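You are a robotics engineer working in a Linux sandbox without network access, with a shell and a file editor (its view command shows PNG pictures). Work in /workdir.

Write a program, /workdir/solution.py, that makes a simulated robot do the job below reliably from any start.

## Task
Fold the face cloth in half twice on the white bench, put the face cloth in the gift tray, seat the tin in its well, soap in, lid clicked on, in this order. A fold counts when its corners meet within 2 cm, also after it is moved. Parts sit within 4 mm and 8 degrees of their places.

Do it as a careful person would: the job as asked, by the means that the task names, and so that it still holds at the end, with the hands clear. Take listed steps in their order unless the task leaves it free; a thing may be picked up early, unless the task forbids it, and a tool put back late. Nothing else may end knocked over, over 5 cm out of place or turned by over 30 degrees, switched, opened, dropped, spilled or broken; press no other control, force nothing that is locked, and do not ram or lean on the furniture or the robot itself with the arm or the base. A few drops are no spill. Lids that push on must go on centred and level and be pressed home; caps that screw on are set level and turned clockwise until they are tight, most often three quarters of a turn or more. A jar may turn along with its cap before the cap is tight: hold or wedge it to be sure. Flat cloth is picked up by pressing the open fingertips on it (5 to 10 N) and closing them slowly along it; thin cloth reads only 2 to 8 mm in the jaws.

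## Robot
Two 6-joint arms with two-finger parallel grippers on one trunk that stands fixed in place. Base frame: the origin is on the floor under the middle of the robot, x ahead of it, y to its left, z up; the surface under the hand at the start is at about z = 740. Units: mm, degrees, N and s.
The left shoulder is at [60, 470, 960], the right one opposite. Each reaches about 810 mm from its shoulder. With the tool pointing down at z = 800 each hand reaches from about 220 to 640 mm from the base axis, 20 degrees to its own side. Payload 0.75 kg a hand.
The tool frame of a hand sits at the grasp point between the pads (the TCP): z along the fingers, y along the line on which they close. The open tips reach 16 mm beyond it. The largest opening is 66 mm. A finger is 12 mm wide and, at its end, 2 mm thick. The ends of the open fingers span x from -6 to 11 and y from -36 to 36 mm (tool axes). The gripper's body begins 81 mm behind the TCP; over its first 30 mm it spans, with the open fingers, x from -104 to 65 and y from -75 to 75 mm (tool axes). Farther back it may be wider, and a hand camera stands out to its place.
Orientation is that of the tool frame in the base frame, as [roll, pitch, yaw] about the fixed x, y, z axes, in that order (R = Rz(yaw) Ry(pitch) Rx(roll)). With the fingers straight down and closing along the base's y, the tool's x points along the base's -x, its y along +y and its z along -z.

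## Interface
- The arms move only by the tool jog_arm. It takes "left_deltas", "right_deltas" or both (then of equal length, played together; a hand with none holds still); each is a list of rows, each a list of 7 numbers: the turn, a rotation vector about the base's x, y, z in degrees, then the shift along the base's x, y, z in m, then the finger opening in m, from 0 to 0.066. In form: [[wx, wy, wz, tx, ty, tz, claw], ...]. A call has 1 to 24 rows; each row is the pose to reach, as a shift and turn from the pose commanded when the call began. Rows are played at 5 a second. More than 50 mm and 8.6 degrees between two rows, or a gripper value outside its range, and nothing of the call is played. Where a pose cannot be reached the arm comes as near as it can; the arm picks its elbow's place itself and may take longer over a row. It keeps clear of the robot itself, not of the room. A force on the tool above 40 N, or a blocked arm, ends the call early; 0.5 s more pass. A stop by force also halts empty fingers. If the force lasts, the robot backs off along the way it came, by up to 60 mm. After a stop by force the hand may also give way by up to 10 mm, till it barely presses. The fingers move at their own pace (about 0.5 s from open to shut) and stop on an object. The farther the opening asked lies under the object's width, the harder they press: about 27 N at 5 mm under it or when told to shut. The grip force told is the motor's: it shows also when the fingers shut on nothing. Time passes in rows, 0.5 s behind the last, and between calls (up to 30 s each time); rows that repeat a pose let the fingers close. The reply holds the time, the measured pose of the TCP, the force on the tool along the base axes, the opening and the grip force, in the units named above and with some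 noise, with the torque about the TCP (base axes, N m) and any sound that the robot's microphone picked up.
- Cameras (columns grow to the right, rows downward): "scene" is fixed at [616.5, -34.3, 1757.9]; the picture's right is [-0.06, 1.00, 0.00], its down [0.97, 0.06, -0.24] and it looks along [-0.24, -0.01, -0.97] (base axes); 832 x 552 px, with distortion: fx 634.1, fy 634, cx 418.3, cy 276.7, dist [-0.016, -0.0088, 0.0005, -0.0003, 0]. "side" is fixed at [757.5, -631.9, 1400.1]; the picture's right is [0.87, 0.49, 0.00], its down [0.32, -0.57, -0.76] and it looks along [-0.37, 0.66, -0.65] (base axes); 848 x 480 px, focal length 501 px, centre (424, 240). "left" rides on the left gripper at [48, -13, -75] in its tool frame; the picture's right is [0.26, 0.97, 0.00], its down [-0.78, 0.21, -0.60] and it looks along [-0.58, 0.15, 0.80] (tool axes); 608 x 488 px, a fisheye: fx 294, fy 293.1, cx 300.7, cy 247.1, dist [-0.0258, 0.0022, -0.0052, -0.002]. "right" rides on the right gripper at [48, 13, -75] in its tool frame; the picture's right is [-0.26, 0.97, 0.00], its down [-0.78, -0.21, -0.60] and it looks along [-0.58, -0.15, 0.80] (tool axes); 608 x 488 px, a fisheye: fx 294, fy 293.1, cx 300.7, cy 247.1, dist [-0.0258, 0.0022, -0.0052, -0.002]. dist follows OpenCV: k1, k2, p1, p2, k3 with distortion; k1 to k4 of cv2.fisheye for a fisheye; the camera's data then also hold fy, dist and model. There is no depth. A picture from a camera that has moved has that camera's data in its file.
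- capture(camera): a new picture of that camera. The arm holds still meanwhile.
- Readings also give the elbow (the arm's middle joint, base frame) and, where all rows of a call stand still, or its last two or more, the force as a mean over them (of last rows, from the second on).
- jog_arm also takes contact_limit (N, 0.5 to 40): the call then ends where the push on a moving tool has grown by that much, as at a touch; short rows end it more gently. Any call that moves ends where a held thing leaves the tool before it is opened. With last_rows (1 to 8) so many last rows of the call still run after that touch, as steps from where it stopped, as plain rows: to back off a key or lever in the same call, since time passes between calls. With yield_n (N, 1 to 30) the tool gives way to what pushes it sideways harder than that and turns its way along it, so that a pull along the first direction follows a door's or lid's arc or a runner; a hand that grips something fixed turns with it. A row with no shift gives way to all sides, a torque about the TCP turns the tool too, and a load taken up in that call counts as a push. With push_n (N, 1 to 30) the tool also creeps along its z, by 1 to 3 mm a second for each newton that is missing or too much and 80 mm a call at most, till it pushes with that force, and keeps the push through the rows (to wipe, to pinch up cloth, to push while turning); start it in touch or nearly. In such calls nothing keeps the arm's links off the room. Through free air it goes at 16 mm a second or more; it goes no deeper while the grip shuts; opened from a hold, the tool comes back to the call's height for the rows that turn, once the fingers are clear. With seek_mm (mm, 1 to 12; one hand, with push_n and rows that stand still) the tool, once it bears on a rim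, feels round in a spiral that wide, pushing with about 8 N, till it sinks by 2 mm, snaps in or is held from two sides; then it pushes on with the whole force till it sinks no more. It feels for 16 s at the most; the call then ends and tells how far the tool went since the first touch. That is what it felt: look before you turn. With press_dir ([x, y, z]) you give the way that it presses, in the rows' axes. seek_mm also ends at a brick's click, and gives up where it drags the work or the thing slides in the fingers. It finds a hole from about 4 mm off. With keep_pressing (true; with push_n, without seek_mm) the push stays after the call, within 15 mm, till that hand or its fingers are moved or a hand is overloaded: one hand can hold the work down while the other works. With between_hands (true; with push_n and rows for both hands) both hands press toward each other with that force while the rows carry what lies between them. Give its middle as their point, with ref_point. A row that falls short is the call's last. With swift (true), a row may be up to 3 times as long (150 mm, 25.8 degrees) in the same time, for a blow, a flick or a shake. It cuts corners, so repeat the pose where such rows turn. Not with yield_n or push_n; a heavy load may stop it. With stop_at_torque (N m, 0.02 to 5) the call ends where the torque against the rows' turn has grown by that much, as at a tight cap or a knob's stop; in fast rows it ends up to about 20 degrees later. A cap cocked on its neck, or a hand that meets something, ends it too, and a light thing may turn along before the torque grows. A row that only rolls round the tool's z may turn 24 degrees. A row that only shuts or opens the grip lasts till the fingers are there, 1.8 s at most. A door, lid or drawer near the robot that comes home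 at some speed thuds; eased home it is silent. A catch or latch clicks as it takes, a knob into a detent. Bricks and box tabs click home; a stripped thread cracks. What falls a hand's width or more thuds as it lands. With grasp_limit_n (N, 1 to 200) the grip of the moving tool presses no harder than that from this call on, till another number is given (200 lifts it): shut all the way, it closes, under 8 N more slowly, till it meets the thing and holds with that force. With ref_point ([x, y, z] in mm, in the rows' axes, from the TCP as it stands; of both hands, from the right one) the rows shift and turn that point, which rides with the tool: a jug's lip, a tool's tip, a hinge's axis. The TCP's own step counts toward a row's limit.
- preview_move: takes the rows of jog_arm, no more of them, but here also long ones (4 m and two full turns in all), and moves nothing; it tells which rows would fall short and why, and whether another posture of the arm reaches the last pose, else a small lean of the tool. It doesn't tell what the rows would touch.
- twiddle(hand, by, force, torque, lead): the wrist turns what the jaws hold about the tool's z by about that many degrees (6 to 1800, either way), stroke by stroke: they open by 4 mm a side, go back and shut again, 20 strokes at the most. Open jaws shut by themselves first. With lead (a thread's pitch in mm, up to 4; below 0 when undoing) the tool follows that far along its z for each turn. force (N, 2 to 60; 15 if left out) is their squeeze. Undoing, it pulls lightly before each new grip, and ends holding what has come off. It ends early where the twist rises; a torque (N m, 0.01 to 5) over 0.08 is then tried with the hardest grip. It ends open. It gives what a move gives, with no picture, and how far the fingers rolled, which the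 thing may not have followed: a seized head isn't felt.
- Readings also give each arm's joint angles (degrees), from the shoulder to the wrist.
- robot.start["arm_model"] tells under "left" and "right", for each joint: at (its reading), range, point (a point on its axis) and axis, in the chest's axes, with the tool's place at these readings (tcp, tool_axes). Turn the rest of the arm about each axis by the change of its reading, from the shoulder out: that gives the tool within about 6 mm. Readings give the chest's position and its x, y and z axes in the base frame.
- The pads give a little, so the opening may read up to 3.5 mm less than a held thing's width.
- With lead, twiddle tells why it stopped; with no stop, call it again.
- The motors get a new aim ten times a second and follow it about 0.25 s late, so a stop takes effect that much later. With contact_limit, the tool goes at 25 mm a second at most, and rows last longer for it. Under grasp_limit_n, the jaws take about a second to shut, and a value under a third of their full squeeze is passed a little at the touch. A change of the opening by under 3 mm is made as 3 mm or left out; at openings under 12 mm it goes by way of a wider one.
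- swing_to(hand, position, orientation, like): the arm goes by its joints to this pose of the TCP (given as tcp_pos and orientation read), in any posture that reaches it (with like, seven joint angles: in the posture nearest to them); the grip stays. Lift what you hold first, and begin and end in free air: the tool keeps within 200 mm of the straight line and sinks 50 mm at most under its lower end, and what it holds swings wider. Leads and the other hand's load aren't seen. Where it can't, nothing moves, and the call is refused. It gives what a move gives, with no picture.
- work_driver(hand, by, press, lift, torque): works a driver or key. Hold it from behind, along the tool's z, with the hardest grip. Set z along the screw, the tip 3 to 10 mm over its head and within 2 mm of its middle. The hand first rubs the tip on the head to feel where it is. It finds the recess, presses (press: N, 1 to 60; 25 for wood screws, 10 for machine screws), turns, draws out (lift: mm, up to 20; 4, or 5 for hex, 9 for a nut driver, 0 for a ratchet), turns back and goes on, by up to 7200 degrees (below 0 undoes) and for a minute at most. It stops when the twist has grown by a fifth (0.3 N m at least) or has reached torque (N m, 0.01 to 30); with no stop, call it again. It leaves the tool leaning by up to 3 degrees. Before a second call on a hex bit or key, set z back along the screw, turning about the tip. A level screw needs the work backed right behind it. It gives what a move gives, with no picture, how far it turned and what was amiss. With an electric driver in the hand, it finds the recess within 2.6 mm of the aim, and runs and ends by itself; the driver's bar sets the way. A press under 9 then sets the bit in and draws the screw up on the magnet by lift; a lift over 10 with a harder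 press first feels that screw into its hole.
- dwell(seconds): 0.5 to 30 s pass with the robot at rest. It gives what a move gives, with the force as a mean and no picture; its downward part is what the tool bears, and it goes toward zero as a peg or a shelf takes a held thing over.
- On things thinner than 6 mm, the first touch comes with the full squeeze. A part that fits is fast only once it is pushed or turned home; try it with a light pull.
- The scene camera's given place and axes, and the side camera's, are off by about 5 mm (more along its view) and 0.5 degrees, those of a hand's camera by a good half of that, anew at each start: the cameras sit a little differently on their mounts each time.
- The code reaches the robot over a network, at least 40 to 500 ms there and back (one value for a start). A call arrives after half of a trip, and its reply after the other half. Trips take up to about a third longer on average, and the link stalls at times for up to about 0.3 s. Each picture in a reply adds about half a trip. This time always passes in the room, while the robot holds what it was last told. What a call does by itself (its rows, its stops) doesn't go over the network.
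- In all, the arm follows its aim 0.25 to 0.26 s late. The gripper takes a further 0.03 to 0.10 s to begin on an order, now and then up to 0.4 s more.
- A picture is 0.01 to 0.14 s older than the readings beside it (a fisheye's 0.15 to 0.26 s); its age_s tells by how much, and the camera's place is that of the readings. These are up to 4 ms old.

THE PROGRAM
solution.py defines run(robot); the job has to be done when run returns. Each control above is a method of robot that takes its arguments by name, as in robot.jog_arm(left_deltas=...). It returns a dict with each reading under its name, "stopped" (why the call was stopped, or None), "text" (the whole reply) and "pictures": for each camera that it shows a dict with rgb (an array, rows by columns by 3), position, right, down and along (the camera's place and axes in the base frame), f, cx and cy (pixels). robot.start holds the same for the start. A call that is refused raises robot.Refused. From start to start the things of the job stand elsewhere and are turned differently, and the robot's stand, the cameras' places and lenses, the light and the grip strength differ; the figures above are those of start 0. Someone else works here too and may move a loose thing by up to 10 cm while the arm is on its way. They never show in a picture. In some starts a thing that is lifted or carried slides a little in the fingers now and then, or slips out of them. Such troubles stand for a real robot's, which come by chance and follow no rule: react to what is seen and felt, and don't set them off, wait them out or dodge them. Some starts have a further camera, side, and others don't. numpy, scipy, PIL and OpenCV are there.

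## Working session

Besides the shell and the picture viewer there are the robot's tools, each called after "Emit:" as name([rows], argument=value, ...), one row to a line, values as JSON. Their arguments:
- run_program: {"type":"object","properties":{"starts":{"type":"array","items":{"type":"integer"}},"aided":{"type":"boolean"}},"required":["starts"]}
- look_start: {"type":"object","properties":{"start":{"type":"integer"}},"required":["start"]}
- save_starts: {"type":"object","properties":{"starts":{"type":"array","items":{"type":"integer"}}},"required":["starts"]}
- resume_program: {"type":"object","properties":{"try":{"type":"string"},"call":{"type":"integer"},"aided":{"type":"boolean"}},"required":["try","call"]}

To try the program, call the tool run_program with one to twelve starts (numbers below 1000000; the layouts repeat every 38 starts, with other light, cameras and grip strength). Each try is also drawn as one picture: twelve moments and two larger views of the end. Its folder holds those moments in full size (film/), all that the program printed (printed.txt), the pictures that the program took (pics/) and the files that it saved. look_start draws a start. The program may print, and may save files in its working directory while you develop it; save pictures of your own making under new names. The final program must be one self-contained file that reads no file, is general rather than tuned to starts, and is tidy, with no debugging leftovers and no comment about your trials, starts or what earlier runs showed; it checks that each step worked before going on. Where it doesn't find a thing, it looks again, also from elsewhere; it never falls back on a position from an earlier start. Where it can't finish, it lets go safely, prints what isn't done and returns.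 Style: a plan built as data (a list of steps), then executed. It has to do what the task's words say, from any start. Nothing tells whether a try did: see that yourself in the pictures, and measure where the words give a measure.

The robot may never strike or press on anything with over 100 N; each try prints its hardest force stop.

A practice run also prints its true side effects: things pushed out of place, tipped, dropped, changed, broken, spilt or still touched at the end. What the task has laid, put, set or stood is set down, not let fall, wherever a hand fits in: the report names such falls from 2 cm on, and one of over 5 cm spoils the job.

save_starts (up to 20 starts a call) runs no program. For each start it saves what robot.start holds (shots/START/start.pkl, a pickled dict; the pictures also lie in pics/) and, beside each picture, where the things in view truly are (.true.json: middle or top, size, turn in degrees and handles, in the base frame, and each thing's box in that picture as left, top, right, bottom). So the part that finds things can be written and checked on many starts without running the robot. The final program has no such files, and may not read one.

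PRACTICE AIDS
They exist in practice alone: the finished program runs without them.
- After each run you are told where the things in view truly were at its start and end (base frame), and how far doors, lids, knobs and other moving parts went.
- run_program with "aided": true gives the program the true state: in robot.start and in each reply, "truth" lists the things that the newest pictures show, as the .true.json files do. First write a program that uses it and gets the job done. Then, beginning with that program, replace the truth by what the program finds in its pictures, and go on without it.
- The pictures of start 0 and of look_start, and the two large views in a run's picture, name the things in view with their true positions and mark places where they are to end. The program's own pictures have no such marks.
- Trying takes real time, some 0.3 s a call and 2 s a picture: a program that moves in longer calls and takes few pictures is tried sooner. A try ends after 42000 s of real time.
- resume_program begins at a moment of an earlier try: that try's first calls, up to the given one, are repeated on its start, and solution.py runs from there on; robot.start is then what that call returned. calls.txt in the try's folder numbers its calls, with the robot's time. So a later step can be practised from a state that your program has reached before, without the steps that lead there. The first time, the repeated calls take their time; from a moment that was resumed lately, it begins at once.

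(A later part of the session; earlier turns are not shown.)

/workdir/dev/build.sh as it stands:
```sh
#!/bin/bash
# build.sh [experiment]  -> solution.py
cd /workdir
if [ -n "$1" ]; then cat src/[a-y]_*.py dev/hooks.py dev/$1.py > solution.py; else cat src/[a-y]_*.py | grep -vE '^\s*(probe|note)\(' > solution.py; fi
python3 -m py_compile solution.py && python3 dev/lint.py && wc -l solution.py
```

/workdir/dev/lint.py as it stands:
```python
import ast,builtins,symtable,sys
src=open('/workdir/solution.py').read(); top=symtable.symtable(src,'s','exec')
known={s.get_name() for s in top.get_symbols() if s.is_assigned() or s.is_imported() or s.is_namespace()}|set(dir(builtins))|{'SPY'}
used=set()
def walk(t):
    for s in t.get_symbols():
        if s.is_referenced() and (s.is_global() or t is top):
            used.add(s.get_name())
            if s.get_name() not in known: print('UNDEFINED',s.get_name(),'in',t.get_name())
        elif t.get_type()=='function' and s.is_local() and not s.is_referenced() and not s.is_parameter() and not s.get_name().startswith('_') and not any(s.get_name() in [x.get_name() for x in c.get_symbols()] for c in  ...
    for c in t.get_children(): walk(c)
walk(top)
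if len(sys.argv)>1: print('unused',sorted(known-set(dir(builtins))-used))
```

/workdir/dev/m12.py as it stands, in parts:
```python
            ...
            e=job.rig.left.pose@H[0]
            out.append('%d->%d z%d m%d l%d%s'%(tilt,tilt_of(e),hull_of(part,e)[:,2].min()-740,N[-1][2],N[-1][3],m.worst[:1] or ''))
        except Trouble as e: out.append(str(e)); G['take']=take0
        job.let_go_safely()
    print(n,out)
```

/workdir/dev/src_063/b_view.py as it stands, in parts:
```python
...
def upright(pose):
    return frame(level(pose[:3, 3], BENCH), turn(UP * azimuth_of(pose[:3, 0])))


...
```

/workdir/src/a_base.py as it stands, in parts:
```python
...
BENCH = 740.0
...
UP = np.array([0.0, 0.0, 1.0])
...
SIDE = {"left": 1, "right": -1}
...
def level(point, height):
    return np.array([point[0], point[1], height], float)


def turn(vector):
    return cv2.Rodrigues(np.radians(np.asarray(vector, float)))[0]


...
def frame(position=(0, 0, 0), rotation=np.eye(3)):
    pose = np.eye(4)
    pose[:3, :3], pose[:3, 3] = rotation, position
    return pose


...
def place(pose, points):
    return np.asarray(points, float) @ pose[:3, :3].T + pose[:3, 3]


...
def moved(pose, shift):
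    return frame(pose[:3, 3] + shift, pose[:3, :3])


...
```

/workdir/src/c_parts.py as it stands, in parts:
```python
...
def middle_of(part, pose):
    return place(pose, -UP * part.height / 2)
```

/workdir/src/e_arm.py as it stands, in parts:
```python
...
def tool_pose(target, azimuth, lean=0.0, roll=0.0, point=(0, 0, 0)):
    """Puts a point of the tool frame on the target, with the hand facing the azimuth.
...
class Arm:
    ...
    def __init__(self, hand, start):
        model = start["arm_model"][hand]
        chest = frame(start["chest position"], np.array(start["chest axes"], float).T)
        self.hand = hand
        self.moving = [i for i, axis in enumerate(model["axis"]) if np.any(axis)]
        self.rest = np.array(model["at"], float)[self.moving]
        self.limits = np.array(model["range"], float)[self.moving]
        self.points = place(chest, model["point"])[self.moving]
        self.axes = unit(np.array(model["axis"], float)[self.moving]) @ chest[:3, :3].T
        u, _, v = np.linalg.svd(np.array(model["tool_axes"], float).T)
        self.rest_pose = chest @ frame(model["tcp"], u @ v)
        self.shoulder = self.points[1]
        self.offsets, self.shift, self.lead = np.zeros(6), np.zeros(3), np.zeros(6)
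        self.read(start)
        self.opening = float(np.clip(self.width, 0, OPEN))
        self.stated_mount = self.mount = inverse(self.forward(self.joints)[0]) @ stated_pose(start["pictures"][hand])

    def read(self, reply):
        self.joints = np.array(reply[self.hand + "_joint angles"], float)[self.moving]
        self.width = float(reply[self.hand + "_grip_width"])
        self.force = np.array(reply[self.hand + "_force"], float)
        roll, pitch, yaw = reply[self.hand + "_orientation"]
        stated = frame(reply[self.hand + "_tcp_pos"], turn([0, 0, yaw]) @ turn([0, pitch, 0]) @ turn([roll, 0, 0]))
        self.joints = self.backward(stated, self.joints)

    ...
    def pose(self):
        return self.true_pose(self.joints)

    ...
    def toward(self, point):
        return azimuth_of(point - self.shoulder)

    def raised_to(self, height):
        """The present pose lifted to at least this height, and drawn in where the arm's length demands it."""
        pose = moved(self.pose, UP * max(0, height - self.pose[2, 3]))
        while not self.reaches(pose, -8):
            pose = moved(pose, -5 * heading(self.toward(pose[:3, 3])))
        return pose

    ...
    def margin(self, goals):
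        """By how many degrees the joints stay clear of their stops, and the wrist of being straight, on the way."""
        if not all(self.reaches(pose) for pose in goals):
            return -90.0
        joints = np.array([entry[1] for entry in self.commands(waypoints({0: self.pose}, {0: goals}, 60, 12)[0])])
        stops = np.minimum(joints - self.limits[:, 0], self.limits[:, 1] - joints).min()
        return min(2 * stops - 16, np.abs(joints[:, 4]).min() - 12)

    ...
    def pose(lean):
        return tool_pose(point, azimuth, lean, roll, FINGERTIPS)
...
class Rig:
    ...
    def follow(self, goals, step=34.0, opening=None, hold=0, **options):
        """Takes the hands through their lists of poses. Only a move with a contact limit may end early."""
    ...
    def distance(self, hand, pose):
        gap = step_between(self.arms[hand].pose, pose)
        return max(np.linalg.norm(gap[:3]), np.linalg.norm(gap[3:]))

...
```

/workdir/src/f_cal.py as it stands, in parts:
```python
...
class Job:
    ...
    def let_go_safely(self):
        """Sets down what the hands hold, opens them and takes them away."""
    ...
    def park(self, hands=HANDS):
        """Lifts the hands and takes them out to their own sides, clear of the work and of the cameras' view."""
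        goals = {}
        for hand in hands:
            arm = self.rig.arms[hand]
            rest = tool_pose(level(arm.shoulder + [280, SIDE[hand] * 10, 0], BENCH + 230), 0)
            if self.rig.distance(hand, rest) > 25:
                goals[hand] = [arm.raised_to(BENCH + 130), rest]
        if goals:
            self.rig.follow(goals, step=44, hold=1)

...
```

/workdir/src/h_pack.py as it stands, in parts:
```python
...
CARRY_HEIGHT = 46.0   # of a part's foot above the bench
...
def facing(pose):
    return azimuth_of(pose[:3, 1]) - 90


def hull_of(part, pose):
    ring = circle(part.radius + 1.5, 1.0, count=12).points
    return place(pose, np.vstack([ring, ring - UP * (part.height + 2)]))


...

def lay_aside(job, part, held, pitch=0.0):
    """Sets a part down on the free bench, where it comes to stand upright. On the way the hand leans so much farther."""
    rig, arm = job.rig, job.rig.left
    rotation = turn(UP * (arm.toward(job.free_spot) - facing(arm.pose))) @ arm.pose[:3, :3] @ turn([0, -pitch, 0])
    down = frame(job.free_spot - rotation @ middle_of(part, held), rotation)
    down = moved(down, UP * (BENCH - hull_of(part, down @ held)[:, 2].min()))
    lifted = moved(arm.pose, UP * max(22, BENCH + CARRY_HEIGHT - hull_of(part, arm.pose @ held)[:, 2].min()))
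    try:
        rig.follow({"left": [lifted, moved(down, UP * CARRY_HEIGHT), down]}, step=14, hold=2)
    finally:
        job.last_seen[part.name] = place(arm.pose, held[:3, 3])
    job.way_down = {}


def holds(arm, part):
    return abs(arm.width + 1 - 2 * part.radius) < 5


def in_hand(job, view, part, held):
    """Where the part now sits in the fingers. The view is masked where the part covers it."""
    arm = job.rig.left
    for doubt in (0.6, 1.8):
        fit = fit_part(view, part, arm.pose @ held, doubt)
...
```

```bash
cd /workdir; python3 - <<'E'
p='src/h_pack.py'; s=open(p).read()
a=s.index("def lay_aside("); b=s.index("def holds(")
s=s[:a]+'''def lay_aside(job, part, held, pitch=0.0):
    """Sets a part down on the free bench, where it comes to stand upright. On the way the hand leans so much farther."""
    rig, arm = job.rig, job.rig.left
    lifted = moved(arm.pose, UP * max(22, BENCH + CARRY_HEIGHT - hull_of(part, arm.pose @ held)[:, 2].min()))

    def way(swing):
        rotation = turn(UP * (arm.toward(job.free_spot) + swing - facing(arm.pose))) @ arm.pose[:3, :3] @ turn([0, -pitch, 0])
        down = frame(job.free_spot - rotation @ middle_of(part, held), rotation)
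        down = moved(down, UP * (BENCH - hull_of(part, down @ held)[:, 2].min()))
        return [lifted, moved(down, UP * CARRY_HEIGHT), down]

    def merit(swing):
        return min(arm.margin(way(swing) + [moved(way(swing)[-1], UP * 110), arm.parked]), 15) - abs(swing) / 20

    try:
        rig.follow({"left": way(max(range(-60, 61, 20), key=merit))}, step=14, hold=2)
    finally:
        job.last_seen[part.name] = place(arm.pose, held[:3, 3])
    job.way_down = {}


'''+s[b:]
open(p,'w').write(s)
p='src/e_arm.py'; s=open(p).read()
s=s.replace('''        self.shoulder = self.points[1]
''','''        self.shoulder = self.points[1]
        self.parked = tool_pose(level(self.shoulder + [280, SIDE[hand] * 10, 0], BENCH + 230), 0)
''')
open(p,'w').write(s)
p='src/f_cal.py'; s=open(p).read()
s=s.replace('''            rest = tool_pose(level(arm.shoulder + [280, SIDE[hand] * 10, 0], BENCH + 230), 0)
            if self.rig.distance(hand, rest) > 25:
                goals[hand] = [arm.raised_to(BENCH + 130), rest]
''','''            if self.rig.distance(hand, arm.parked) > 25:
                goals[hand] = [arm.raised_to(BENCH + 130), arm.parked]
''')
open(p,'w').write(s)
p='dev/m12.py'; s=open(p).read()
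s=s.replace("m.worst[:1] or ''))","''))").replace("        job.let_go_safely()\n","        job.let_go_safely(); out[-1]+=' J5min %d'%min([w[5] for w in m.worst]+[99])+(' !!' if any(w[2]>1 or w[4]>-2 for w in m.worst) else '')\n")
open(p,'w').write(s)
E
python3 dev/m12.py
```

```text
0 ['30->13 z-2 m13 l14 J5min 99', '90->32 z2 m12 l14 J5min 99', '25->13 z-1 m28 l10 J5min 99', '55->12 z2 m42 l0 J5min 99']
2 ['30->0 z1 m37 l10 J5min 99', '90->22 z2 m23 l25 J5min 99', '25->0 z1 m21 l10 J5min 99', '55->12 z2 m34 l0 J5min 99']
4 ['30->13 z-2 m14 l14 J5min 99', '90->22 z2 m35 l25 J5min 99', '25->13 z-2 m17 l10 J5min 99', '55->13 z-2 m8 l40 J5min 99']
6 ['30->12 z-1 m34 l14 J5min 99', '90->22 z2 m28 l25 J5min 99', '25->13 z-1 m26 l10 J5min 99', '55->13 z2 m40 l0 J5min 99']
8 ['30->0 z3 m26 l10 J5min 99', '90->42 z3 m11 l5 J5min 99', '25->0 z2 m38 l10 J5min 99', '55->13 z2 m41 l0 J5min 99']
10 ['30->0 z2 m35 l10 J5min 99', '90->28 z2 m13 l19 J5min 99', '25->0 z3 m35 l10 J5min 99', '55->12 z3 m29 l0 J5min 99']
12 ['30->0 z2 m37 l10 J5min 99', '90->23 z2 m42 l25 J5min 99', '25->0 z2 m35 l10 J5min 99', '55->13 z2 m38 l0 J5min 99']
14 ['30->0 z2 m27 l10 J5min 99', '90->22 z2 m36 l25 J5min 99', '25->0 z2 m30 l10 J5min 99', '55->13 z3 m17 l0 J5min 99']
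16 ['30->0 z2 m32 l10 J5min 99', '90->23 z2 m32 l25 J5min 99', '25->0 z2 m35 l10 J5min 99', '55->13 z2 m41 l0 J5min 99']
18 ['30->0 z3 m35 l10 J5min 99', '90->27 z2 m9 l19 J5min 99', '25->0 z2 m19 l10 J5min 99', '55->12 z3 m29 l0 J5min 99']
20 ['30->0 z2 m18 l10 J5min 99', '90->23 z3 m13 l25 J5min 99', '25->0 z2 m32 l10 J5min 99', '55->12 z3 m10 l0 J5min 99']
22 ['30->0 z1 m42 l10 J5min 99', '90->23 z2 m40 l25 J5min 99', '25->0 z1 m30 l10 J5min 99', '55->0 z2 m8 l15 J5min 99']
24 ['30->0 z2 m37 l10 J5min 99', '90->23 z2 m31 l25 J5min 99', '25->0 z1 m25 l10 J5min 99', '55->38 z-2 m13 l14 J5min 99']
26 ['30->0 z1 m33 l10 J5min 99', '90->22 z2 m32 l25 J5min 99', '25->0 z2 m37 l10 J5min 99', '55->12 z2 m35 l0 J5min 99']
28 ['30->0 z1 m37 l10 J5min 99', '90->22 z1 m40 l25 J5min 99', '25->0 z2 m41 l10 J5min 99', '55->12 z2 m41 l0 J5min 99']
30 ['30->0 z0 m26 l10 J5min 99', '90->78 z-3 m10 l10 J5min 99', '25->0 z1 m28 l10 J5min 99', '55->13 z0 m20 l0 J5min 99']
32 ['30->0 z1 m32 l10 J5min 99', '90->23 z1 m14 l25 J5min 99', '25->0 z1 m30 l10 J5min 99', '55->12 z2 m36 l0 J5min 99']
34 ['30->13 z-1 m21 l15 J5min 99', '90->22 z2 m8 l25 J5min 99', '25->0 z2 m22 l10 J5min 99', '55->12 z-2 m12 l40 J5min 99']
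36 ['30->0 z2 m40 l10 J5min 99', '90->23 z2 m28 l25 J5min 99', '25->0 z2 m25 l10 J5min 99', '55->33 z-1 m9 l19 J5min 99']
```

```bash
cd /workdir; dev/build.sh x34
```

```text
2008 solution.py
```

Emit:
run_program(starts=[2585,2588,2591,2594,2597,2600,2603,2606,2609,2612,2615,2618], aided=true)

```text
start 2585: the program ran to its end; ended at 591 s after 327 calls; force stops 0; side effects: none; picture: runs/066_start2585/film.png
truly, at the start (base frame, mm): face cloth middle [504.0, -229.0, 743.0], its own corners [[309.0, -124.0, 743.0], [396.0, -413.0, 743.0], [689.0, -330.0, 743.0], [601.0, -41.0, 743.0]], 100% lying open; white bench top [630.0, 140.0, 740.0], turned -90.0 degrees; gift tray top [532.0, 207.0, 745.0], turned -90.0 degrees; gift tray middle [532.0, 169.0, 754.0], turned -90.0 degrees; soap tin middle [289.0, 269.0, 760.0], turned 101.0 degrees; round soap middle [316.0, 155.0, 758.0], turned 90.0 degrees; soap tin lid middle [293.0, 33.0, 752.0], turned 10.0 degrees; tin board middle [316.0, 155.0, 743.0], turned -90.0 degrees; folded yellow t-shirt middle [454.0, 506.0, 775.0], turned -89.0 degrees; folded yellow t-shirt middle [471.0, 511.0, 755.0], turned -91.0 degrees; shirt board middle [460.0, 510.0, 743.0], turned -90.0 degrees
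truly, at the end (base frame, mm): face cloth middle [535.0, 209.0, 758.0], its own corners [[467.0, 281.0, 756.0], [463.0, 273.0, 760.0], [466.0, 274.0, 770.0], [468.0, 282.0, 748.0]], 28% lying open; white bench top [630.0, 140.0, 740.0], turned -90.0 degrees; gift tray top [532.0, 207.0, 745.0], turned -90.0 degrees; gift tray middle [532.0, 170.0, 754.0], turned -90.0 degrees; soap tin middle [531.0, 58.0, 759.0], turned -51.0 degrees; round soap middle [532.0, 57.0, 760.0], turned 130.0 degrees; soap tin lid middle [531.0, 58.0, 770.0], turned 60.0 degrees; folded yellow t-shirt middle [454.0, 506.0, 775.0], turned -89.0 degrees; folded yellow t-shirt middle [471.0, 511.0, 755.0], turned -91.0 degrees; shirt board middle [460.0, 510.0, 743.0], turned -90.0 degrees; tin board middle [316.0, 155.0, 743.0], turned -90.0 degrees
f10 c10 t z14 t0; [move stopped: stopped in row 5 (left hand): the held thing left the tool; the commanded pose is now the measured one] tL z14 t0; s z12 t0; l z28 t14; lL z28 t14; lL z28 t14; e10

start 2588: the program ran to its end; ended at 577 s after 296 calls; force stops 0; side effects: none; picture: runs/066_start2588/film.png
truly, at the start (base frame, mm): face cloth middle [502.0, -126.0, 743.0], its own corners [[343.0, 29.0, 743.0], [348.0, -273.0, 743.0], [651.0, -275.0, 743.0], [647.0, 27.0, 743.0]], 100% lying open; white bench top [680.0, 290.0, 740.0], turned -90.0 degrees; gift tray top [565.0, 348.0, 745.0], turned -90.0 degrees; gift tray middle [564.0, 311.0, 754.0], turned -90.0 degrees; soap tin middle [352.0, 421.0, 760.0], turned 68.0 degrees; round soap middle [366.0, 305.0, 758.0], turned 90.0 degrees; soap tin lid middle [331.0, 190.0, 752.0], turned 15.0 degrees; tin board middle [366.0, 305.0, 743.0], turned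 -90.0 degrees; folded yellow t-shirt middle [504.0, 656.0, 775.0], turned -89.0 degrees; folded yellow t-shirt middle [521.0, 661.0, 755.0], turned -91.0 degrees; shirt board middle [510.0, 660.0, 743.0], turned -90.0 degrees
truly, at the end (base frame, mm): face cloth middle [568.0, 352.0, 759.0], its own corners [[499.0, 413.0, 754.0], [498.0, 425.0, 758.0], [511.0, 424.0, 770.0], [501.0, 417.0, 748.0]], 27% lying open; white bench top [680.0, 290.0, 740.0], turned -90.0 degrees; gift tray top [564.0, 349.0, 745.0], turned -90.0 degrees; gift tray middle [564.0, 311.0, 754.0], turned -90.0 degrees; soap tin middle [562.0, 200.0, 759.0], turned -135.0 degrees; round soap middle [563.0, 199.0, 760.0], turned -47.0 degrees; soap tin lid middle [562.0, 200.0, 770.0], turned 151.0 degrees; tin board middle [366.0, 305.0, 743.0], turned -90.0 degrees; folded yellow t-shirt middle [504.0, 656.0, 775.0], turned -89.0 degrees; folded yellow t-shirt middle [521.0, 661.0, 755.0], turned -91.0 degrees; shirt board middle [510.0, 660.0, 743.0], turned -90.0 degrees
f12 c16 t z20 t14; tL z28 t49; seat the tin in its well: the tin had tumbled and has been set down
seat the tin in its well: not achieved in this attempt
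s z23 t53; put the soap in the tin: the soap had tumbled and has been set down
put the soap in the tin: not achieved in this attempt
l z12 t0; e16

start 2591: the program ran to its end; ended at 573 s after 285 calls; force stops 0; side effects: none; picture: runs/066_start2591/film.png
truly, at the start (base frame, mm): face cloth middle [561.0, -174.0, 743.0], its own corners [[403.0, -19.0, 743.0], [406.0, -321.0, 743.0], [710.0, -323.0, 743.0], [706.0, -21.0, 743.0]], 100% lying open; white bench top [680.0, 190.0, 740.0], turned -90.0 degrees; gift tray top [570.0, 228.0, 745.0], turned -99.0 degrees; gift tray middle [564.0, 191.0, 754.0], turned -99.0 degrees; soap tin middle [363.0, 274.0, 760.0], turned 89.0 degrees; round soap middle [361.0, 184.0, 758.0], turned 89.0 degrees; soap tin lid middle [316.0, 55.0, 750.0], turned -169.0 degrees; tin board middle [361.0, 184.0, 743.0], turned -91.0 degrees; folded yellow t-shirt middle [503.0, 556.0, 775.0], turned -89.0 degrees; folded yellow t-shirt middle [520.0, 561.0, 755.0], turned -91.0 degrees; shirt board middle [510.0, 560.0, 743.0], turned -90.0 degrees
truly, at the end (base frame, mm): face cloth middle [569.0, 227.0, 759.0], its own corners [[521.0, 312.0, 757.0], [512.0, 310.0, 761.0], [522.0, 305.0, 774.0], [520.0, 306.0, 748.0]], 27% lying open; white bench top [680.0, 190.0, 740.0], turned -90.0 degrees; gift tray top [568.0, 229.0, 745.0], turned -100.0 degrees; gift tray middle [562.0, 192.0, 754.0], turned -100.0 degrees; soap tin middle [542.0, 83.0, 759.0], turned -136.0 degrees; round soap middle [541.0, 82.0, 760.0], turned 155.0 degrees; soap tin lid middle [542.0, 83.0, 770.0], turned -59.0 degrees; folded yellow t-shirt middle [503.0, 556.0, 775.0], turned -89.0 degrees; folded yellow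 t-shirt middle [520.0, 561.0, 755.0], turned -91.0 degrees; shirt board middle [510.0, 560.0, 743.0], turned -90.0 degrees; tin board middle [361.0, 184.0, 743.0], turned -91.0 degrees
f14 c10 t z42 t0; tL z35 t16; s z16 t14; l z27 t55; set the lid on the tin: the lid had tumbled and has been set down
set the lid on the tin: not achieved in this attempt
e11

start 2594: the program ran to its end; ended at 672 s after 354 calls; force stops 0; side effects: none; picture: runs/066_start2594/film.png
truly, at the start (base frame, mm): face cloth middle [541.0, -204.0, 743.0], its own corners [[408.0, -27.0, 743.0], [366.0, -326.0, 743.0], [665.0, -374.0, 743.0], [707.0, -75.0, 743.0]], 100% lying open; white bench top [680.0, 190.0, 740.0], turned -90.0 degrees; gift tray top [573.0, 240.0, 745.0], turned -90.0 degrees; gift tray middle [573.0, 202.0, 754.0], turned -90.0 degrees; soap tin middle [324.0, 330.0, 760.0], turned 124.0 degrees; round soap middle [366.0, 205.0, 758.0], turned 90.0 degrees; soap tin lid middle [343.0, 114.0, 752.0], turned -164.0 degrees; tin board middle [366.0, 205.0, 743.0], turned -90.0 degrees; folded yellow t-shirt middle [504.0, 556.0, 775.0], turned -89.0 degrees; folded yellow t-shirt middle [521.0, 561.0, 755.0], turned -91.0 degrees; shirt board middle [510.0, 560.0, 743.0], turned -90.0 degrees
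truly, at the end (base frame, mm): face cloth middle [577.0, 246.0, 759.0], its own corners [[503.0, 311.0, 752.0], [504.0, 316.0, 756.0], [514.0, 316.0, 771.0], [512.0, 309.0, 748.0]], 25% lying open; white bench top [680.0, 190.0, 740.0], turned -90.0 degrees; gift tray top [573.0, 240.0, 745.0], turned -90.0 degrees; gift tray middle [573.0, 203.0, 754.0], turned -90.0 degrees; soap tin middle [571.0, 91.0, 759.0], turned 148.0 degrees; round soap middle [571.0, 90.0, 760.0], turned 60.0 degrees; soap tin lid middle [571.0, 91.0, 770.0], turned 23.0 degrees; folded yellow t-shirt middle [504.0, 556.0, 775.0], turned -89.0 degrees; folded yellow t-shirt middle [521.0, 561.0, 755.0], turned -91.0 degrees; shirt board middle [510.0, 560.0, 743.0], turned -90.0 degrees; tin board middle [364.0, 205.0, 743.0], turned -91.0 degrees
f12 c12 t z18 t8; tL z14 t0; tL z14 t0; s z18 t0; [the soap has moved] sL z12 t0; l z26 t50; set the lid on the tin: the lid had tumbled and has been set down
set the lid on the tin: not achieved in this attempt
e12

start 2597: the program ran to its end; ended at 640 s after 309 calls; force stops 0; side effects: none; picture: runs/066_start2597/film.png
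truly, at the start (base frame, mm): face cloth middle [450.0, -85.0, 743.0], its own corners [[250.0, 11.0, 743.0], [351.0, -274.0, 743.0], [639.0, -177.0, 743.0], [538.0, 107.0, 743.0]], 100% lying open; white bench top [630.0, 290.0, 740.0], turned -90.0 degrees; gift tray top [539.0, 345.0, 745.0], turned -96.0 degrees; gift tray middle [534.0, 308.0, 754.0], turned -96.0 degrees; soap tin middle [283.0, 389.0, 760.0], turned 67.0 degrees; round soap middle [313.0, 312.0, 758.0], turned 89.0 degrees; soap tin lid middle [292.0, 196.0, 752.0], turned 141.0 degrees; tin board middle [313.0, 312.0, 743.0], turned -91.0 degrees; folded yellow t-shirt middle [454.0, 656.0, 775.0], turned -89.0 degrees; folded yellow t-shirt middle [471.0, 661.0, 755.0], turned -91.0 degrees; shirt board middle [460.0, 660.0, 743.0], turned -90.0 degrees
truly, at the end (base frame, mm): face cloth middle [540.0, 344.0, 759.0], its own corners [[479.0, 408.0, 757.0], [481.0, 420.0, 761.0], [491.0, 424.0, 770.0], [484.0, 417.0, 748.0]], 27% lying open; white bench top [630.0, 290.0, 740.0], turned -90.0 degrees; gift tray top [538.0, 345.0, 745.0], turned -96.0 degrees; gift tray middle [534.0, 308.0, 754.0], turned -96.0 degrees; soap tin middle [520.0, 197.0, 759.0], turned 42.0 degrees; round soap middle [520.0, 195.0, 760.0], turned 117.0 degrees; soap tin lid middle [520.0, 197.0, 770.0], turned -141.0 degrees; tin board middle [313.0, 312.0, 743.0], turned -91.0 degrees; folded yellow t-shirt middle [454.0, 656.0, 775.0], turned -89.0 degrees; folded yellow t-shirt middle [471.0, 661.0, 755.0], turned -91.0 degrees; shirt board middle [460.0, 660.0, 743.0], turned -90.0 degrees
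f10 c20 t z14 t0; tL z28 t51; seat the tin in its well: the tin had tumbled and has been set down
seat the tin in its well: not achieved in this attempt
s z12 t0; l z34 t0; lL z27 t54; set the lid on the tin: the lid had tumbled and has been set down
set the lid on the tin: not achieved in this attempt
e20

start 2600: the program ran to its end; ended at 1018 s after 407 calls; force stops 0; side effects: none; picture: runs/066_start2600/film.png
truly, at the start (base frame, mm): face cloth middle [510.0, -221.0, 743.0], its own corners [[323.0, -102.0, 743.0], [389.0, -397.0, 743.0], [687.0, -335.0, 743.0], [620.0, -41.0, 743.0]], 100% lying open; white bench top [680.0, 190.0, 740.0], turned -90.0 degrees; gift tray top [579.0, 231.0, 745.0], turned -102.0 degrees; gift tray middle [572.0, 195.0, 754.0], turned -102.0 degrees; soap tin middle [366.0, 295.0, 760.0], turned 90.0 degrees; round soap middle [366.0, 205.0, 758.0], turned 90.0 degrees; soap tin lid middle [317.0, 132.0, 751.0], turned 95.0 degrees; tin board middle [366.0, 205.0, 743.0], turned -90.0 degrees; folded yellow t-shirt middle [504.0, 556.0, 775.0], turned -89.0 degrees
truly, at the end (base frame, mm): face cloth middle [598.0, 238.0, 759.0], its own corners [[540.0, 313.0, 754.0], [540.0, 319.0, 760.0], [548.0, 313.0, 772.0], [542.0, 314.0, 748.0]], 27% lying open; white bench top [680.0, 190.0, 740.0], turned -90.0 degrees; gift tray top [598.0, 230.0, 745.0], turned -98.0 degrees; gift tray middle [593.0, 193.0, 754.0], turned -98.0 degrees; soap tin middle [577.0, 82.0, 759.0], turned -131.0 degrees; round soap middle [497.0, 105.0, 767.0], turned -165.0 degrees; soap tin lid middle [317.0, 132.0, 751.0], turned 94.0 degrees; folded yellow t-shirt middle [504.0, 556.0, 775.0], turned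 -89.0 degrees; folded yellow t-shirt middle [521.0, 561.0, 755.0], turned -91.0 degrees; shirt board middle [510.0, 560.0, 743.0], turned -90.0 degrees; tin board middle [366.0, 205.0, 743.0], turned -90.0 degrees
f12 c9 t z14 t0; tL z20 t14; tL z28 t54; seat the tin in its well: the tin had tumbled and has been set down
seat the tin in its well: not achieved in this attempt
s z18 t0; sL z33 t22; put the soap in the tin: move stopped: stopped in row 5 (left hand): the held thing left the tool; the commanded pose is now the measured one
put the soap in the tin: not achieved in this attempt
put the soap in the tin: the soap was missed
put the soap in the tin: not achieved in this attempt
put the soap in the tin: the soap was missed
put the soap in the tin: not achieved in this attempt
put the soap in the tin: the soap was missed
put the soap in the tin: not achieved in this attempt
put the soap in the tin: the soap was missed
put the soap in the tin: not achieved in this attempt
put the soap in the tin: the soap was missed
put the soap in the tin: not achieved in this attempt
put the soap in the tin: the soap was missed
put the soap in the tin: not achieved in this attempt
put the soap in the tin: the soap was missed
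put the soap in the tin: not achieved in this attempt
FAILED put the soap in the tin
e10

start 2603: the program ran to its end; ended at 768 s after 347 calls; force stops 0; side effects: none; picture: runs/066_start2603/film.png
truly, at the start (base frame, mm): face cloth middle [516.0, -221.0, 743.0], its own corners [[322.0, -114.0, 743.0], [407.0, -404.0, 743.0], [700.0, -324.0, 743.0], [615.0, -34.0, 743.0]], 100% lying open; white bench top [680.0, 190.0, 740.0], turned -90.0 degrees; gift tray top [551.0, 245.0, 745.0], turned -92.0 degrees; gift tray middle [550.0, 207.0, 754.0], turned -92.0 degrees; soap tin middle [325.0, 295.0, 760.0], turned -153.0 degrees; round soap middle [359.0, 213.0, 758.0], turned 89.0 degrees; soap tin lid middle [340.0, 73.0, 752.0], turned -75.0 degrees; tin board middle [359.0, 213.0, 743.0], turned -91.0 degrees; folded yellow t-shirt middle [503.0, 556.0, 775.0], turned -89.0 degrees; folded yellow t-shirt middle [520.0, 561.0, 755.0], turned -91.0 degrees; shirt board middle [510.0, 560.0, 743.0], turned -90.0 degrees
truly, at the end (base frame, mm): face cloth middle [541.0, 226.0, 759.0], its own corners [[483.0, 303.0, 753.0], [481.0, 301.0, 759.0], [485.0, 301.0, 769.0], [483.0, 300.0, 748.0]], 27% lying open; white bench top [680.0, 190.0, 740.0], turned -90.0 degrees; gift tray top [543.0, 228.0, 745.0], turned -88.0 degrees; gift tray middle [544.0, 190.0, 754.0], turned -88.0 degrees; soap tin middle [547.0, 79.0, 759.0], turned -105.0 degrees; round soap middle [460.0, 90.0, 774.0], turned 166.0 degrees; soap tin lid middle [340.0, 73.0, 752.0], turned -75.0 degrees; folded yellow t-shirt middle [503.0, 556.0, 775.0], turned -89.0 degrees; folded yellow t-shirt middle [520.0, 561.0, 755.0], turned -91.0 degrees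; shirt board middle [510.0, 560.0, 743.0], turned -90.0 degrees; tin board middle [359.0, 213.0, 743.0], turned -91.0 degrees
f11 c5 t z20 t0; tL z20 t0; tL z20 t0; s z35 t31; put the soap in the tin: the soap was missed
put the soap in the tin: not achieved in this attempt
put the soap in the tin: the soap was missed
put the soap in the tin: not achieved in this attempt
put the soap in the tin: the soap was missed
put the soap in the tin: not achieved in this attempt
put the soap in the tin: the soap was missed
put the soap in the tin: not achieved in this attempt
put the soap in the tin: the soap was missed
put the soap in the tin: not achieved in this attempt
put the soap in the tin: the soap was missed
put the soap in the tin: not achieved in this attempt
put the soap in the tin: the soap was missed
put the soap in the tin: not achieved in this attempt
put the soap in the tin: the soap was missed
put the soap in the tin: not achieved in this attempt
FAILED put the soap in the tin
e4

start 2606: the program ran to its end; ended at 598 s after 322 calls; force stops 0; side effects: none; picture: runs/066_start2606/film.png
truly, at the start (base frame, mm): face cloth middle [517.0, -96.0, 743.0], its own corners [[343.0, 41.0, 743.0], [379.0, -259.0, 743.0], [681.0, -228.0, 743.0], [645.0, 72.0, 743.0]], 100% lying open; white bench top [680.0, 240.0, 740.0], turned -90.0 degrees; gift tray top [559.0, 285.0, 745.0], turned -95.0 degrees; gift tray middle [555.0, 247.0, 754.0], turned -95.0 degrees; soap tin middle [339.0, 369.0, 760.0], turned -118.0 degrees; round soap middle [361.0, 247.0, 758.0], turned 92.0 degrees; soap tin lid middle [337.0, 126.0, 752.0], turned 68.0 degrees; tin board middle [361.0, 247.0, 743.0], turned -88.0 degrees; folded yellow t-shirt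 middle [504.0, 606.0, 775.0], turned -89.0 degrees; folded yellow t-shirt middle [521.0, 611.0, 755.0], turned -91.0 degrees
truly, at the end (base frame, mm): face cloth middle [558.0, 281.0, 759.0], its own corners [[498.0, 355.0, 754.0], [495.0, 356.0, 759.0], [501.0, 351.0, 771.0], [498.0, 356.0, 748.0]], 27% lying open; white bench top [680.0, 240.0, 740.0], turned -90.0 degrees; gift tray top [558.0, 285.0, 745.0], turned -95.0 degrees; gift tray middle [555.0, 247.0, 754.0], turned -95.0 degrees; soap tin middle [543.0, 136.0, 759.0], turned -30.0 degrees; round soap middle [544.0, 135.0, 760.0], turned 116.0 degrees; soap tin lid middle [543.0, 136.0, 770.0], turned 114.0 degrees; folded yellow t-shirt middle [504.0, 606.0, 775.0], turned -89.0 degrees; folded yellow t-shirt middle [521.0, 611.0, 755.0], turned -91.0 degrees; shirt board middle [510.0, 610.0, 743.0], turned -90.0 degrees; tin board middle [360.0, 248.0, 743.0], turned -89.0 degrees
f13 c7 t z19 t13; tL z20 t0; [move stopped: stopped in row 4 (left hand): the held thing left the tool; the commanded pose is now the measured one] s z17 t15; sL z17 t16; put the soap in the tin: move stopped: stopped in row 4 (left hand): the held thing left the tool; the commanded pose is now the measured one
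put the soap in the tin: not achieved in this attempt
l z28 t14; e7

start 2609: the program ran to its end; ended at 1292 s after 590 calls; force stops 0; side effects: none; picture: runs/066_start2609/film.png
truly, at the start (base frame, mm): face cloth middle [550.0, -177.0, 743.0], its own corners [[342.0, -100.0, 743.0], [470.0, -374.0, 743.0], [747.0, -251.0, 743.0], [620.0, 22.0, 743.0]], 100% lying open; white bench top [680.0, 190.0, 740.0], turned -90.0 degrees; gift tray top [563.0, 239.0, 745.0], turned -92.0 degrees; gift tray middle [561.0, 201.0, 754.0], turned -92.0 degrees; soap tin middle [333.0, 354.0, 758.0], turned 178.0 degrees; round soap middle [366.0, 205.0, 758.0], turned 90.0 degrees; soap tin lid middle [318.0, 123.0, 752.0], turned 29.0 degrees; tin board middle [366.0, 205.0, 743.0], turned -90.0 degrees; folded yellow t-shirt middle [504.0, 556.0, 775.0], turned -89.0 degrees
truly, at the end (base frame, mm): face cloth middle [569.0, 244.0, 759.0], its own corners [[513.0, 321.0, 755.0], [503.0, 319.0, 758.0], [513.0, 313.0, 772.0], [512.0, 315.0, 748.0]], 26% lying open; white bench top [680.0, 190.0, 740.0], turned -90.0 degrees; gift tray top [563.0, 239.0, 745.0], turned -92.0 degrees; gift tray middle [561.0, 201.0, 754.0], turned -92.0 degrees; soap tin middle [557.0, 89.0, 759.0], turned 11.0 degrees; round soap middle [559.0, 88.0, 760.0], turned 153.0 degrees; soap tin lid middle [396.0, 110.0, 752.0], turned 137.0 degrees; folded yellow t-shirt middle [504.0, 556.0, 775.0], turned -89.0 degrees; folded yellow t-shirt middle [521.0, 561.0, 755.0], turned -91.0 degrees; shirt board middle [510.0, 560.0, 743.0], turned -90.0 degrees; tin board middle [366.0, 205.0, 743.0], turned -90.0 degrees
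f13 c11 t z20 t0; tL z18 t11; tL z29 t58; seat the tin in its well: the tin had tumbled and has been set down
seat the tin in its well: not achieved in this attempt
s z18 t0; l z12 t0; lL z11 t9; lL z12 t180; set the lid on the tin: the lid was not found
set the lid on the tin: not achieved in this attempt
set the lid on the tin: the lid was not found
set the lid on the tin: not achieved in this attempt
set the lid on the tin: the lid was not found
set the lid on the tin: not achieved in this attempt
set the lid on the tin: the lid was not found
set the lid on the tin: not achieved in this attempt
set the lid on the tin: the lid was not found
set the lid on the tin: not achieved in this attempt
set the lid on the tin: the lid was not found
set the lid on the tin: not achieved in this attempt
set the lid on the tin: the lid was not found
set the lid on the tin: not achieved in this attempt
set the lid on the tin: the lid was not found
set the lid on the tin: not achieved in this attempt
FAILED set the lid on the tin
e11

start 2612: the program ran to its end; ended at 966 s after 484 calls; force stops 0; side effects: none; picture: runs/066_start2612/film.png
truly, at the start (base frame, mm): face cloth middle [498.0, -129.0, 743.0], its own corners [[294.0, -43.0, 743.0], [409.0, -322.0, 743.0], [692.0, -212.0, 743.0], [577.0, 67.0, 743.0]], 100% lying open; white bench top [680.0, 240.0, 740.0], turned -90.0 degrees; gift tray top [566.0, 284.0, 745.0], turned -97.0 degrees; gift tray middle [562.0, 247.0, 754.0], turned -97.0 degrees; soap tin middle [314.0, 328.0, 758.0], turned 11.0 degrees; round soap middle [366.0, 255.0, 758.0], turned 90.0 degrees; soap tin lid middle [366.0, 165.0, 752.0], turned 90.0 degrees; tin board middle [366.0, 255.0, 743.0], turned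 -90.0 degrees; folded yellow t-shirt middle [504.0, 606.0, 775.0], turned -89.0 degrees; folded yellow t-shirt middle [521.0, 611.0, 755.0], turned -91.0 degrees; shirt board middle [510.0, 610.0, 743.0], turned -90.0 degrees
truly, at the end (base frame, mm): face cloth middle [569.0, 277.0, 759.0], its own corners [[498.0, 345.0, 754.0], [498.0, 348.0, 760.0], [505.0, 345.0, 770.0], [509.0, 346.0, 748.0]], 27% lying open; white bench top [680.0, 240.0, 740.0], turned -90.0 degrees; gift tray top [562.0, 275.0, 745.0], turned -95.0 degrees; gift tray middle [559.0, 238.0, 754.0], turned -95.0 degrees; soap tin middle [549.0, 127.0, 759.0], turned 156.0 degrees; round soap middle [547.0, 127.0, 760.0], turned -122.0 degrees; soap tin lid middle [549.0, 127.0, 770.0], turned -99.0 degrees; folded yellow t-shirt middle [504.0, 606.0, 775.0], turned -89.0 degrees; folded yellow t-shirt middle [521.0, 611.0, 755.0], turned -91.0 degrees; shirt board middle [510.0, 610.0, 743.0], turned -90.0 degrees; tin board middle [365.0, 256.0, 743.0], turned -90.0 degrees
f10 c11 t z20 t0; tL z24 t28; seat the tin in its well: the tin had tumbled and has been set down
seat the tin in its well: not achieved in this attempt
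seat the tin in its well: the tin has moved
seat the tin in its well: not achieved in this attempt
seat the tin in its well: move stopped: stopped in row 5 (left hand): the held thing left the tool; the commanded pose is now the measured one
seat the tin in its well: not achieved in this attempt
s z18 t0; sL z35 t29; put the soap in the tin: the soap was missed
put the soap in the tin: not achieved in this attempt
put the soap in the tin: the soap was missed
put the soap in the tin: not achieved in this attempt
put the soap in the tin: the soap was missed
put the soap in the tin: not achieved in this attempt
put the soap in the tin: the soap was missed
put the soap in the tin: not achieved in this attempt
put the soap in the tin: the soap was missed
put the soap in the tin: not achieved in this attempt
l z26 t30; set the lid on the tin: the lid had tumbled and has been set down
set the lid on the tin: not achieved in this attempt
set the lid on the tin: the lid has moved
set the lid on the tin: not achieved in this attempt
e11

start 2615: the program ran to its end; ended at 641 s after 314 calls; force stops 0; side effects: none; picture: runs/066_start2615/film.png
truly, at the start (base frame, mm): face cloth middle [434.0, -138.0, 743.0], its own corners [[293.0, 33.0, 743.0], [265.0, -268.0, 743.0], [566.0, -302.0, 743.0], [594.0, -1.0, 743.0]], 100% lying open; white bench top [630.0, 240.0, 740.0], turned -90.0 degrees; gift tray top [518.0, 281.0, 745.0], turned -93.0 degrees; gift tray middle [516.0, 243.0, 754.0], turned -93.0 degrees; soap tin middle [284.0, 339.0, 760.0], turned 95.0 degrees; round soap middle [307.0, 265.0, 758.0], turned 86.0 degrees; soap tin lid middle [301.0, 175.0, 752.0], turned 86.0 degrees; tin board middle [307.0, 265.0, 743.0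], turned -94.0 degrees; folded yellow t-shirt middle [453.0, 606.0, 775.0], turned -89.0 degrees; folded yellow t-shirt middle [470.0, 611.0, 755.0], turned -91.0 degrees; shirt board middle [460.0, 610.0, 743.0], turned -90.0 degrees
truly, at the end (base frame, mm): face cloth middle [516.0, 280.0, 758.0], its own corners [[461.0, 358.0, 753.0], [458.0, 358.0, 759.0], [460.0, 351.0, 772.0], [464.0, 357.0, 748.0]], 26% lying open; white bench top [630.0, 240.0, 740.0], turned -90.0 degrees; gift tray top [518.0, 281.0, 745.0], turned -93.0 degrees; gift tray middle [516.0, 243.0, 754.0], turned -93.0 degrees; soap tin middle [508.0, 132.0, 759.0], turned 39.0 degrees; round soap middle [507.0, 130.0, 760.0], turned 172.0 degrees; soap tin lid middle [508.0, 132.0, 770.0], turned -22.0 degrees; folded yellow t-shirt middle [453.0, 606.0, 775.0], turned -89.0 degrees; folded yellow t-shirt middle [470.0, 611.0, 755.0], turned -91.0 degrees; shirt board middle [460.0, 610.0, 743.0], turned -90.0 degrees; tin board middle [306.0, 265.0, 743.0], turned -94.0 degrees
f13 c7 t z14 t0; tL z17 t8; tL z14 t0; [move stopped: stopped in row 4 (left hand): the held thing left the tool; the commanded pose is now the measured one] l z12 t0; lL z10 t6; lL z6 t0; e7

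start 2618: the program ran to its end; ended at 623 s after 303 calls; force stops 0; side effects: none; picture: runs/066_start2618/film.png
truly, at the start (base frame, mm): face cloth middle [495.0, -196.0, 743.0], its own corners [[304.0, -83.0, 743.0], [380.0, -376.0, 743.0], [676.0, -304.0, 743.0], [599.0, -12.0, 743.0]], 100% lying open; white bench top [680.0, 190.0, 740.0], turned -90.0 degrees; gift tray top [560.0, 246.0, 745.0], turned -95.0 degrees; gift tray middle [557.0, 209.0, 754.0], turned -95.0 degrees; soap tin middle [348.0, 319.0, 760.0], turned -130.0 degrees; round soap middle [366.0, 205.0, 758.0], turned 90.0 degrees; soap tin lid middle [335.0, 85.0, 751.0], turned 18.0 degrees; tin board middle [366.0, 205.0, 743.0], turned -90.0 degrees; folded yellow t-shirt middle [504.0, 556.0, 775.0], turned -89.0 degrees
truly, at the end (base frame, mm): face cloth middle [558.0, 246.0, 758.0], its own corners [[502.0, 326.0, 755.0], [497.0, 323.0, 759.0], [511.0, 321.0, 769.0], [502.0, 325.0, 748.0]], 27% lying open; white bench top [680.0, 190.0, 740.0], turned -90.0 degrees; gift tray top [559.0, 248.0, 745.0], turned -96.0 degrees; gift tray middle [555.0, 210.0, 754.0], turned -96.0 degrees; soap tin middle [543.0, 100.0, 759.0], turned 130.0 degrees; round soap middle [542.0, 99.0, 760.0], turned 145.0 degrees; soap tin lid middle [543.0, 100.0, 770.0], turned 80.0 degrees; folded yellow t-shirt middle [504.0, 556.0, 775.0], turned -89.0 degrees; folded yellow t-shirt middle [521.0, 561.0, 755.0], turned -91.0 degrees; shirt board middle [510.0, 560.0, 743.0], turned -90.0 degrees; tin board middle [366.0, 205.0, 743.0], turned -90.0 degrees
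f12 c14 t z20 t0; [the tin has moved] tL z20 t0; s z18 t0; sL z17 t16; l z12 t0; e14
```

```bash
cd /workdir; for s in 2603 2600; do echo == $s; awk '/DROPPED soap/{n++} n>=('$([ $s = 2600 ] && echo 2 || echo 1)')' runs/066_start$s/out.txt | cut -c1-210 | head -34; done
```

```text
== 2603
DROPPED soap [453.0, 110.0, 775.0] 31
183 capture scene
spot [496.9 106.7 767. ]
184 jog_arm t 347.3  l n15 [496.8 106.2 849.7] F[-8.4  6.5  0.6] w65.9 
185 capture left
## spot soap true [452.9 111.4 775. ] tilt 31 in tray [100.3 -93.6  47. ] tips-top [41.3 -2.  44.5] fit-true [0.1 1.3 0.9] tilt 19.2 sup 0.69 seen 1.00
186 jog_arm t 352.3  l n17 [459.   93.3 883.3] F[-6.8  9.2 -1. ] w65.9 
187 capture left
188 jog_arm t 355.4  l n11 [464.  123.1 877.7] F[ 6.1 -6.2 -2.1] w65.9 
189 capture left
190 jog_arm t 358.4  l n11 [501.2 142.4 888.6] F[-10.3   4.8  -0.6] w65.9 
191 capture left
tumbled (np.float64(0.5612904512407293), 27.589595926698838)
## spot soap true [452.9 111.4 775. ] tilt 31 in tray [100.3 -93.6  47. ] tips-top [46.4 36.8 83.7] fit-true [-1.  -0.   0.9] tilt 27.6 sup 0.56 seen 1.00
stand up 27.589595926698838 35.713613937180654 10.000000000000028 27.589595926698834
192 jog_arm t 366.9  l n16 [460.9 111.2 871.8] F[-8.   7.8 -0.6] w65.9 
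193 jog_arm t 369.3  l n9 [455.8 108.7 815.5] F[ 1.6 -1.3  1.2] w65.9 
194 jog_arm t 371.9  l n10 [455.1 108.2 821.1] F[ 1.4 -0.7  3.1] w65.9 
195 jog_arm t 374.0  l n7 [454.2 108.1 786.1] F[ 1.8 -1.4  3.2] w65.9 
196 jog_arm t 379.8 {'grasp_limit_n': 20.0} l n2 [453.3 109.8 783.6] F[-0.4  3.3  4.5] w49.5 
## gripped soap true [453.9 109.4 775. ] tilt 30 in tray [ 97.6 -93.3  47. ] tips-top [ -2.6   3.4 -18.5] fit-true [-2.   2.   0.9] tilt 27.6 sup 1.00 seen 1.00
197 jog_arm t 381.2  l n3 [452.9 109.5 783.4] F[1.9 0.1 2.6] w65.5 
198 jog_arm t 384.7  l n14 [344.  469.4 978.3] F[ 7.1 -0.4  1.2] w65.5 
199 jog_arm t 385.9  r n3 [ 342.7 -478.5  985.6] F[-0.9 -0.1  0.6] w65.5 
200 jog_arm t 389.8  l n16 [544.9  98.2 826.5] F[-9.2  8.2  0.7] w65.5 
201 capture left
rim 0.8888888888888888 [-0.1  0.4  0.3] 0.07488467345551045
202 jog_arm t 393.5  l n14 [344.5 470.  979.1] F[ 5.9 -1.2  0.6] w65.5 
203 capture scene
spot [457.4 112.  767. ]
204 jog_arm t 398.2  l n18 [457.7 113.4 852.8] F[-8.2  6.1  0.6] w65.5 
205 capture left
## spot soap true [452.9 109.4 775. ] tilt 29 in tray [ 97.6 -93.3  47. ] tips-top [ 1.7  7.7 47.1] fit-true [-0.3  0.7  0.6] tilt 17.8 sup 0.57 seen 1.00
206 jog_arm t 403.7  l n20 [418.2  99.8 883.3] F[-6.   7.8  0.2] w65.5 
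== 2600
DROPPED soap [467.0, 114.0, 773.0] 22
234 capture scene
spot [480.3 113.  767. ]
235 jog_arm t 542.9  l n18 [474.4 107.8 851.5] F[-9.5  5.5 -0.3] w65.9 
236 capture left
## spot soap true [468.9 121.3 773. ] tilt 22 in tray [101.1 -85.9  45. ] tips-top [ 8.2 -5.9 48.2] fit-true [ 1.8 -0.4  3.1] tilt 14.0 sup 0.71 seen 1.00
237 jog_arm t 549.4  l n20 [437.6  98.2 881.8] F[-6.7  8.7 -0.2] w65.9 
238 capture left
239 jog_arm t 553.5  l n11 [448.3 129.2 878.6] F[ 7.5 -7.3 -2.2] w65.9 
240 capture left
241 jog_arm t 557.5  l n11 [482.5 145.7 888.8] F[-10.    4.8  -1. ] w65.9 
242 capture left
tumbled (np.float64(0.5958373695700419), 15.353059220028499)
## spot soap true [468.9 121.3 773. ] tilt 22 in tray [101.1 -85.9  45. ] tips-top [16.4 33.7 86. ] fit-true [ 1.2 -0.8  1.1] tilt 15.4 sup 0.60 seen 1.00
243 jog_arm t 564.4  l n3 [475.1 113.9 852.9] F[-11.5   7.9   0.1] w65.9 
244 jog_arm t 567.3  l n9 [477.7 111.6 808.7] F[-0.3  0.   2. ] w65.9 
245 capture left
## hover soap true [468.9 121.3 773. ] tilt 22 in tray [101.1 -85.9  45. ] tips-top [ 7.  -1.   5.8] fit-true [ 1.8 -0.8  2.1] tilt 20.8 sup 0.93 seen 1.00
246 jog_arm t 570.1  l n5 [473.4 111.3 792.2] F[-13.7   7.5   1.5] w65.9 
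247 jog_arm t 572.4 {'grasp_limit_n': 20.0} l n2 [474.  110.1 791.4] F[-3.7  0.5  1.3] w42.1 
## gripped soap true [470.9 120.3 773. ] tilt 21 in tray [101.6 -83.7  45. ] tips-top [ -0.5  -1.5 -11. ] fit-true [-0.2  0.2  2.1] tilt 20.8 sup 1.00 seen 1.00
248 jog_arm t 575.1  l n5 [470.4 112.8 811.8] F[-1.8  1.3  0.7] w12.2 stopped in row 5 (left hand): the held thing left the tool; the commanded pose is now the measured one
249 jog_arm t 576.5  l n2 [470.5 112.8 811.8] F[-2.8  0.9  0.7] w0.0 
250 jog_arm t 578.4  l n3 [470.5 112.7 811.9] F[-1.9  0.6 -0.8] w24.1 
251 jog_arm t 583.2  l n19 [345.3 471.4 974.9] F[ 5.4 -0.3  1.1] w24.1 
252 jog_arm t 584.8  r n3 [ 338.1 -485.7  986.2] F[-0.5 -0.2  0.4] w65.9 
253 jog_arm t 589.0  l n16 [545.3  89.3 822. ] F[-10.4   7.9   0.9] w65.9 
254 capture left
rim 0.8777777777777778 [-0.6  0.1  0.2] 0.23609820710827042
255 jog_arm t 593.5  l n14 [341.7 471.2 973.4] F[6.5 0.8 0.6] w65.9 
256 capture scene
spot [472.2 121.8 767. ]
257 jog_arm t 599.0  l n18 [467.8 116.6 847.4] F[-8.5  5.8  1.4] w65.9 
258 capture left
```

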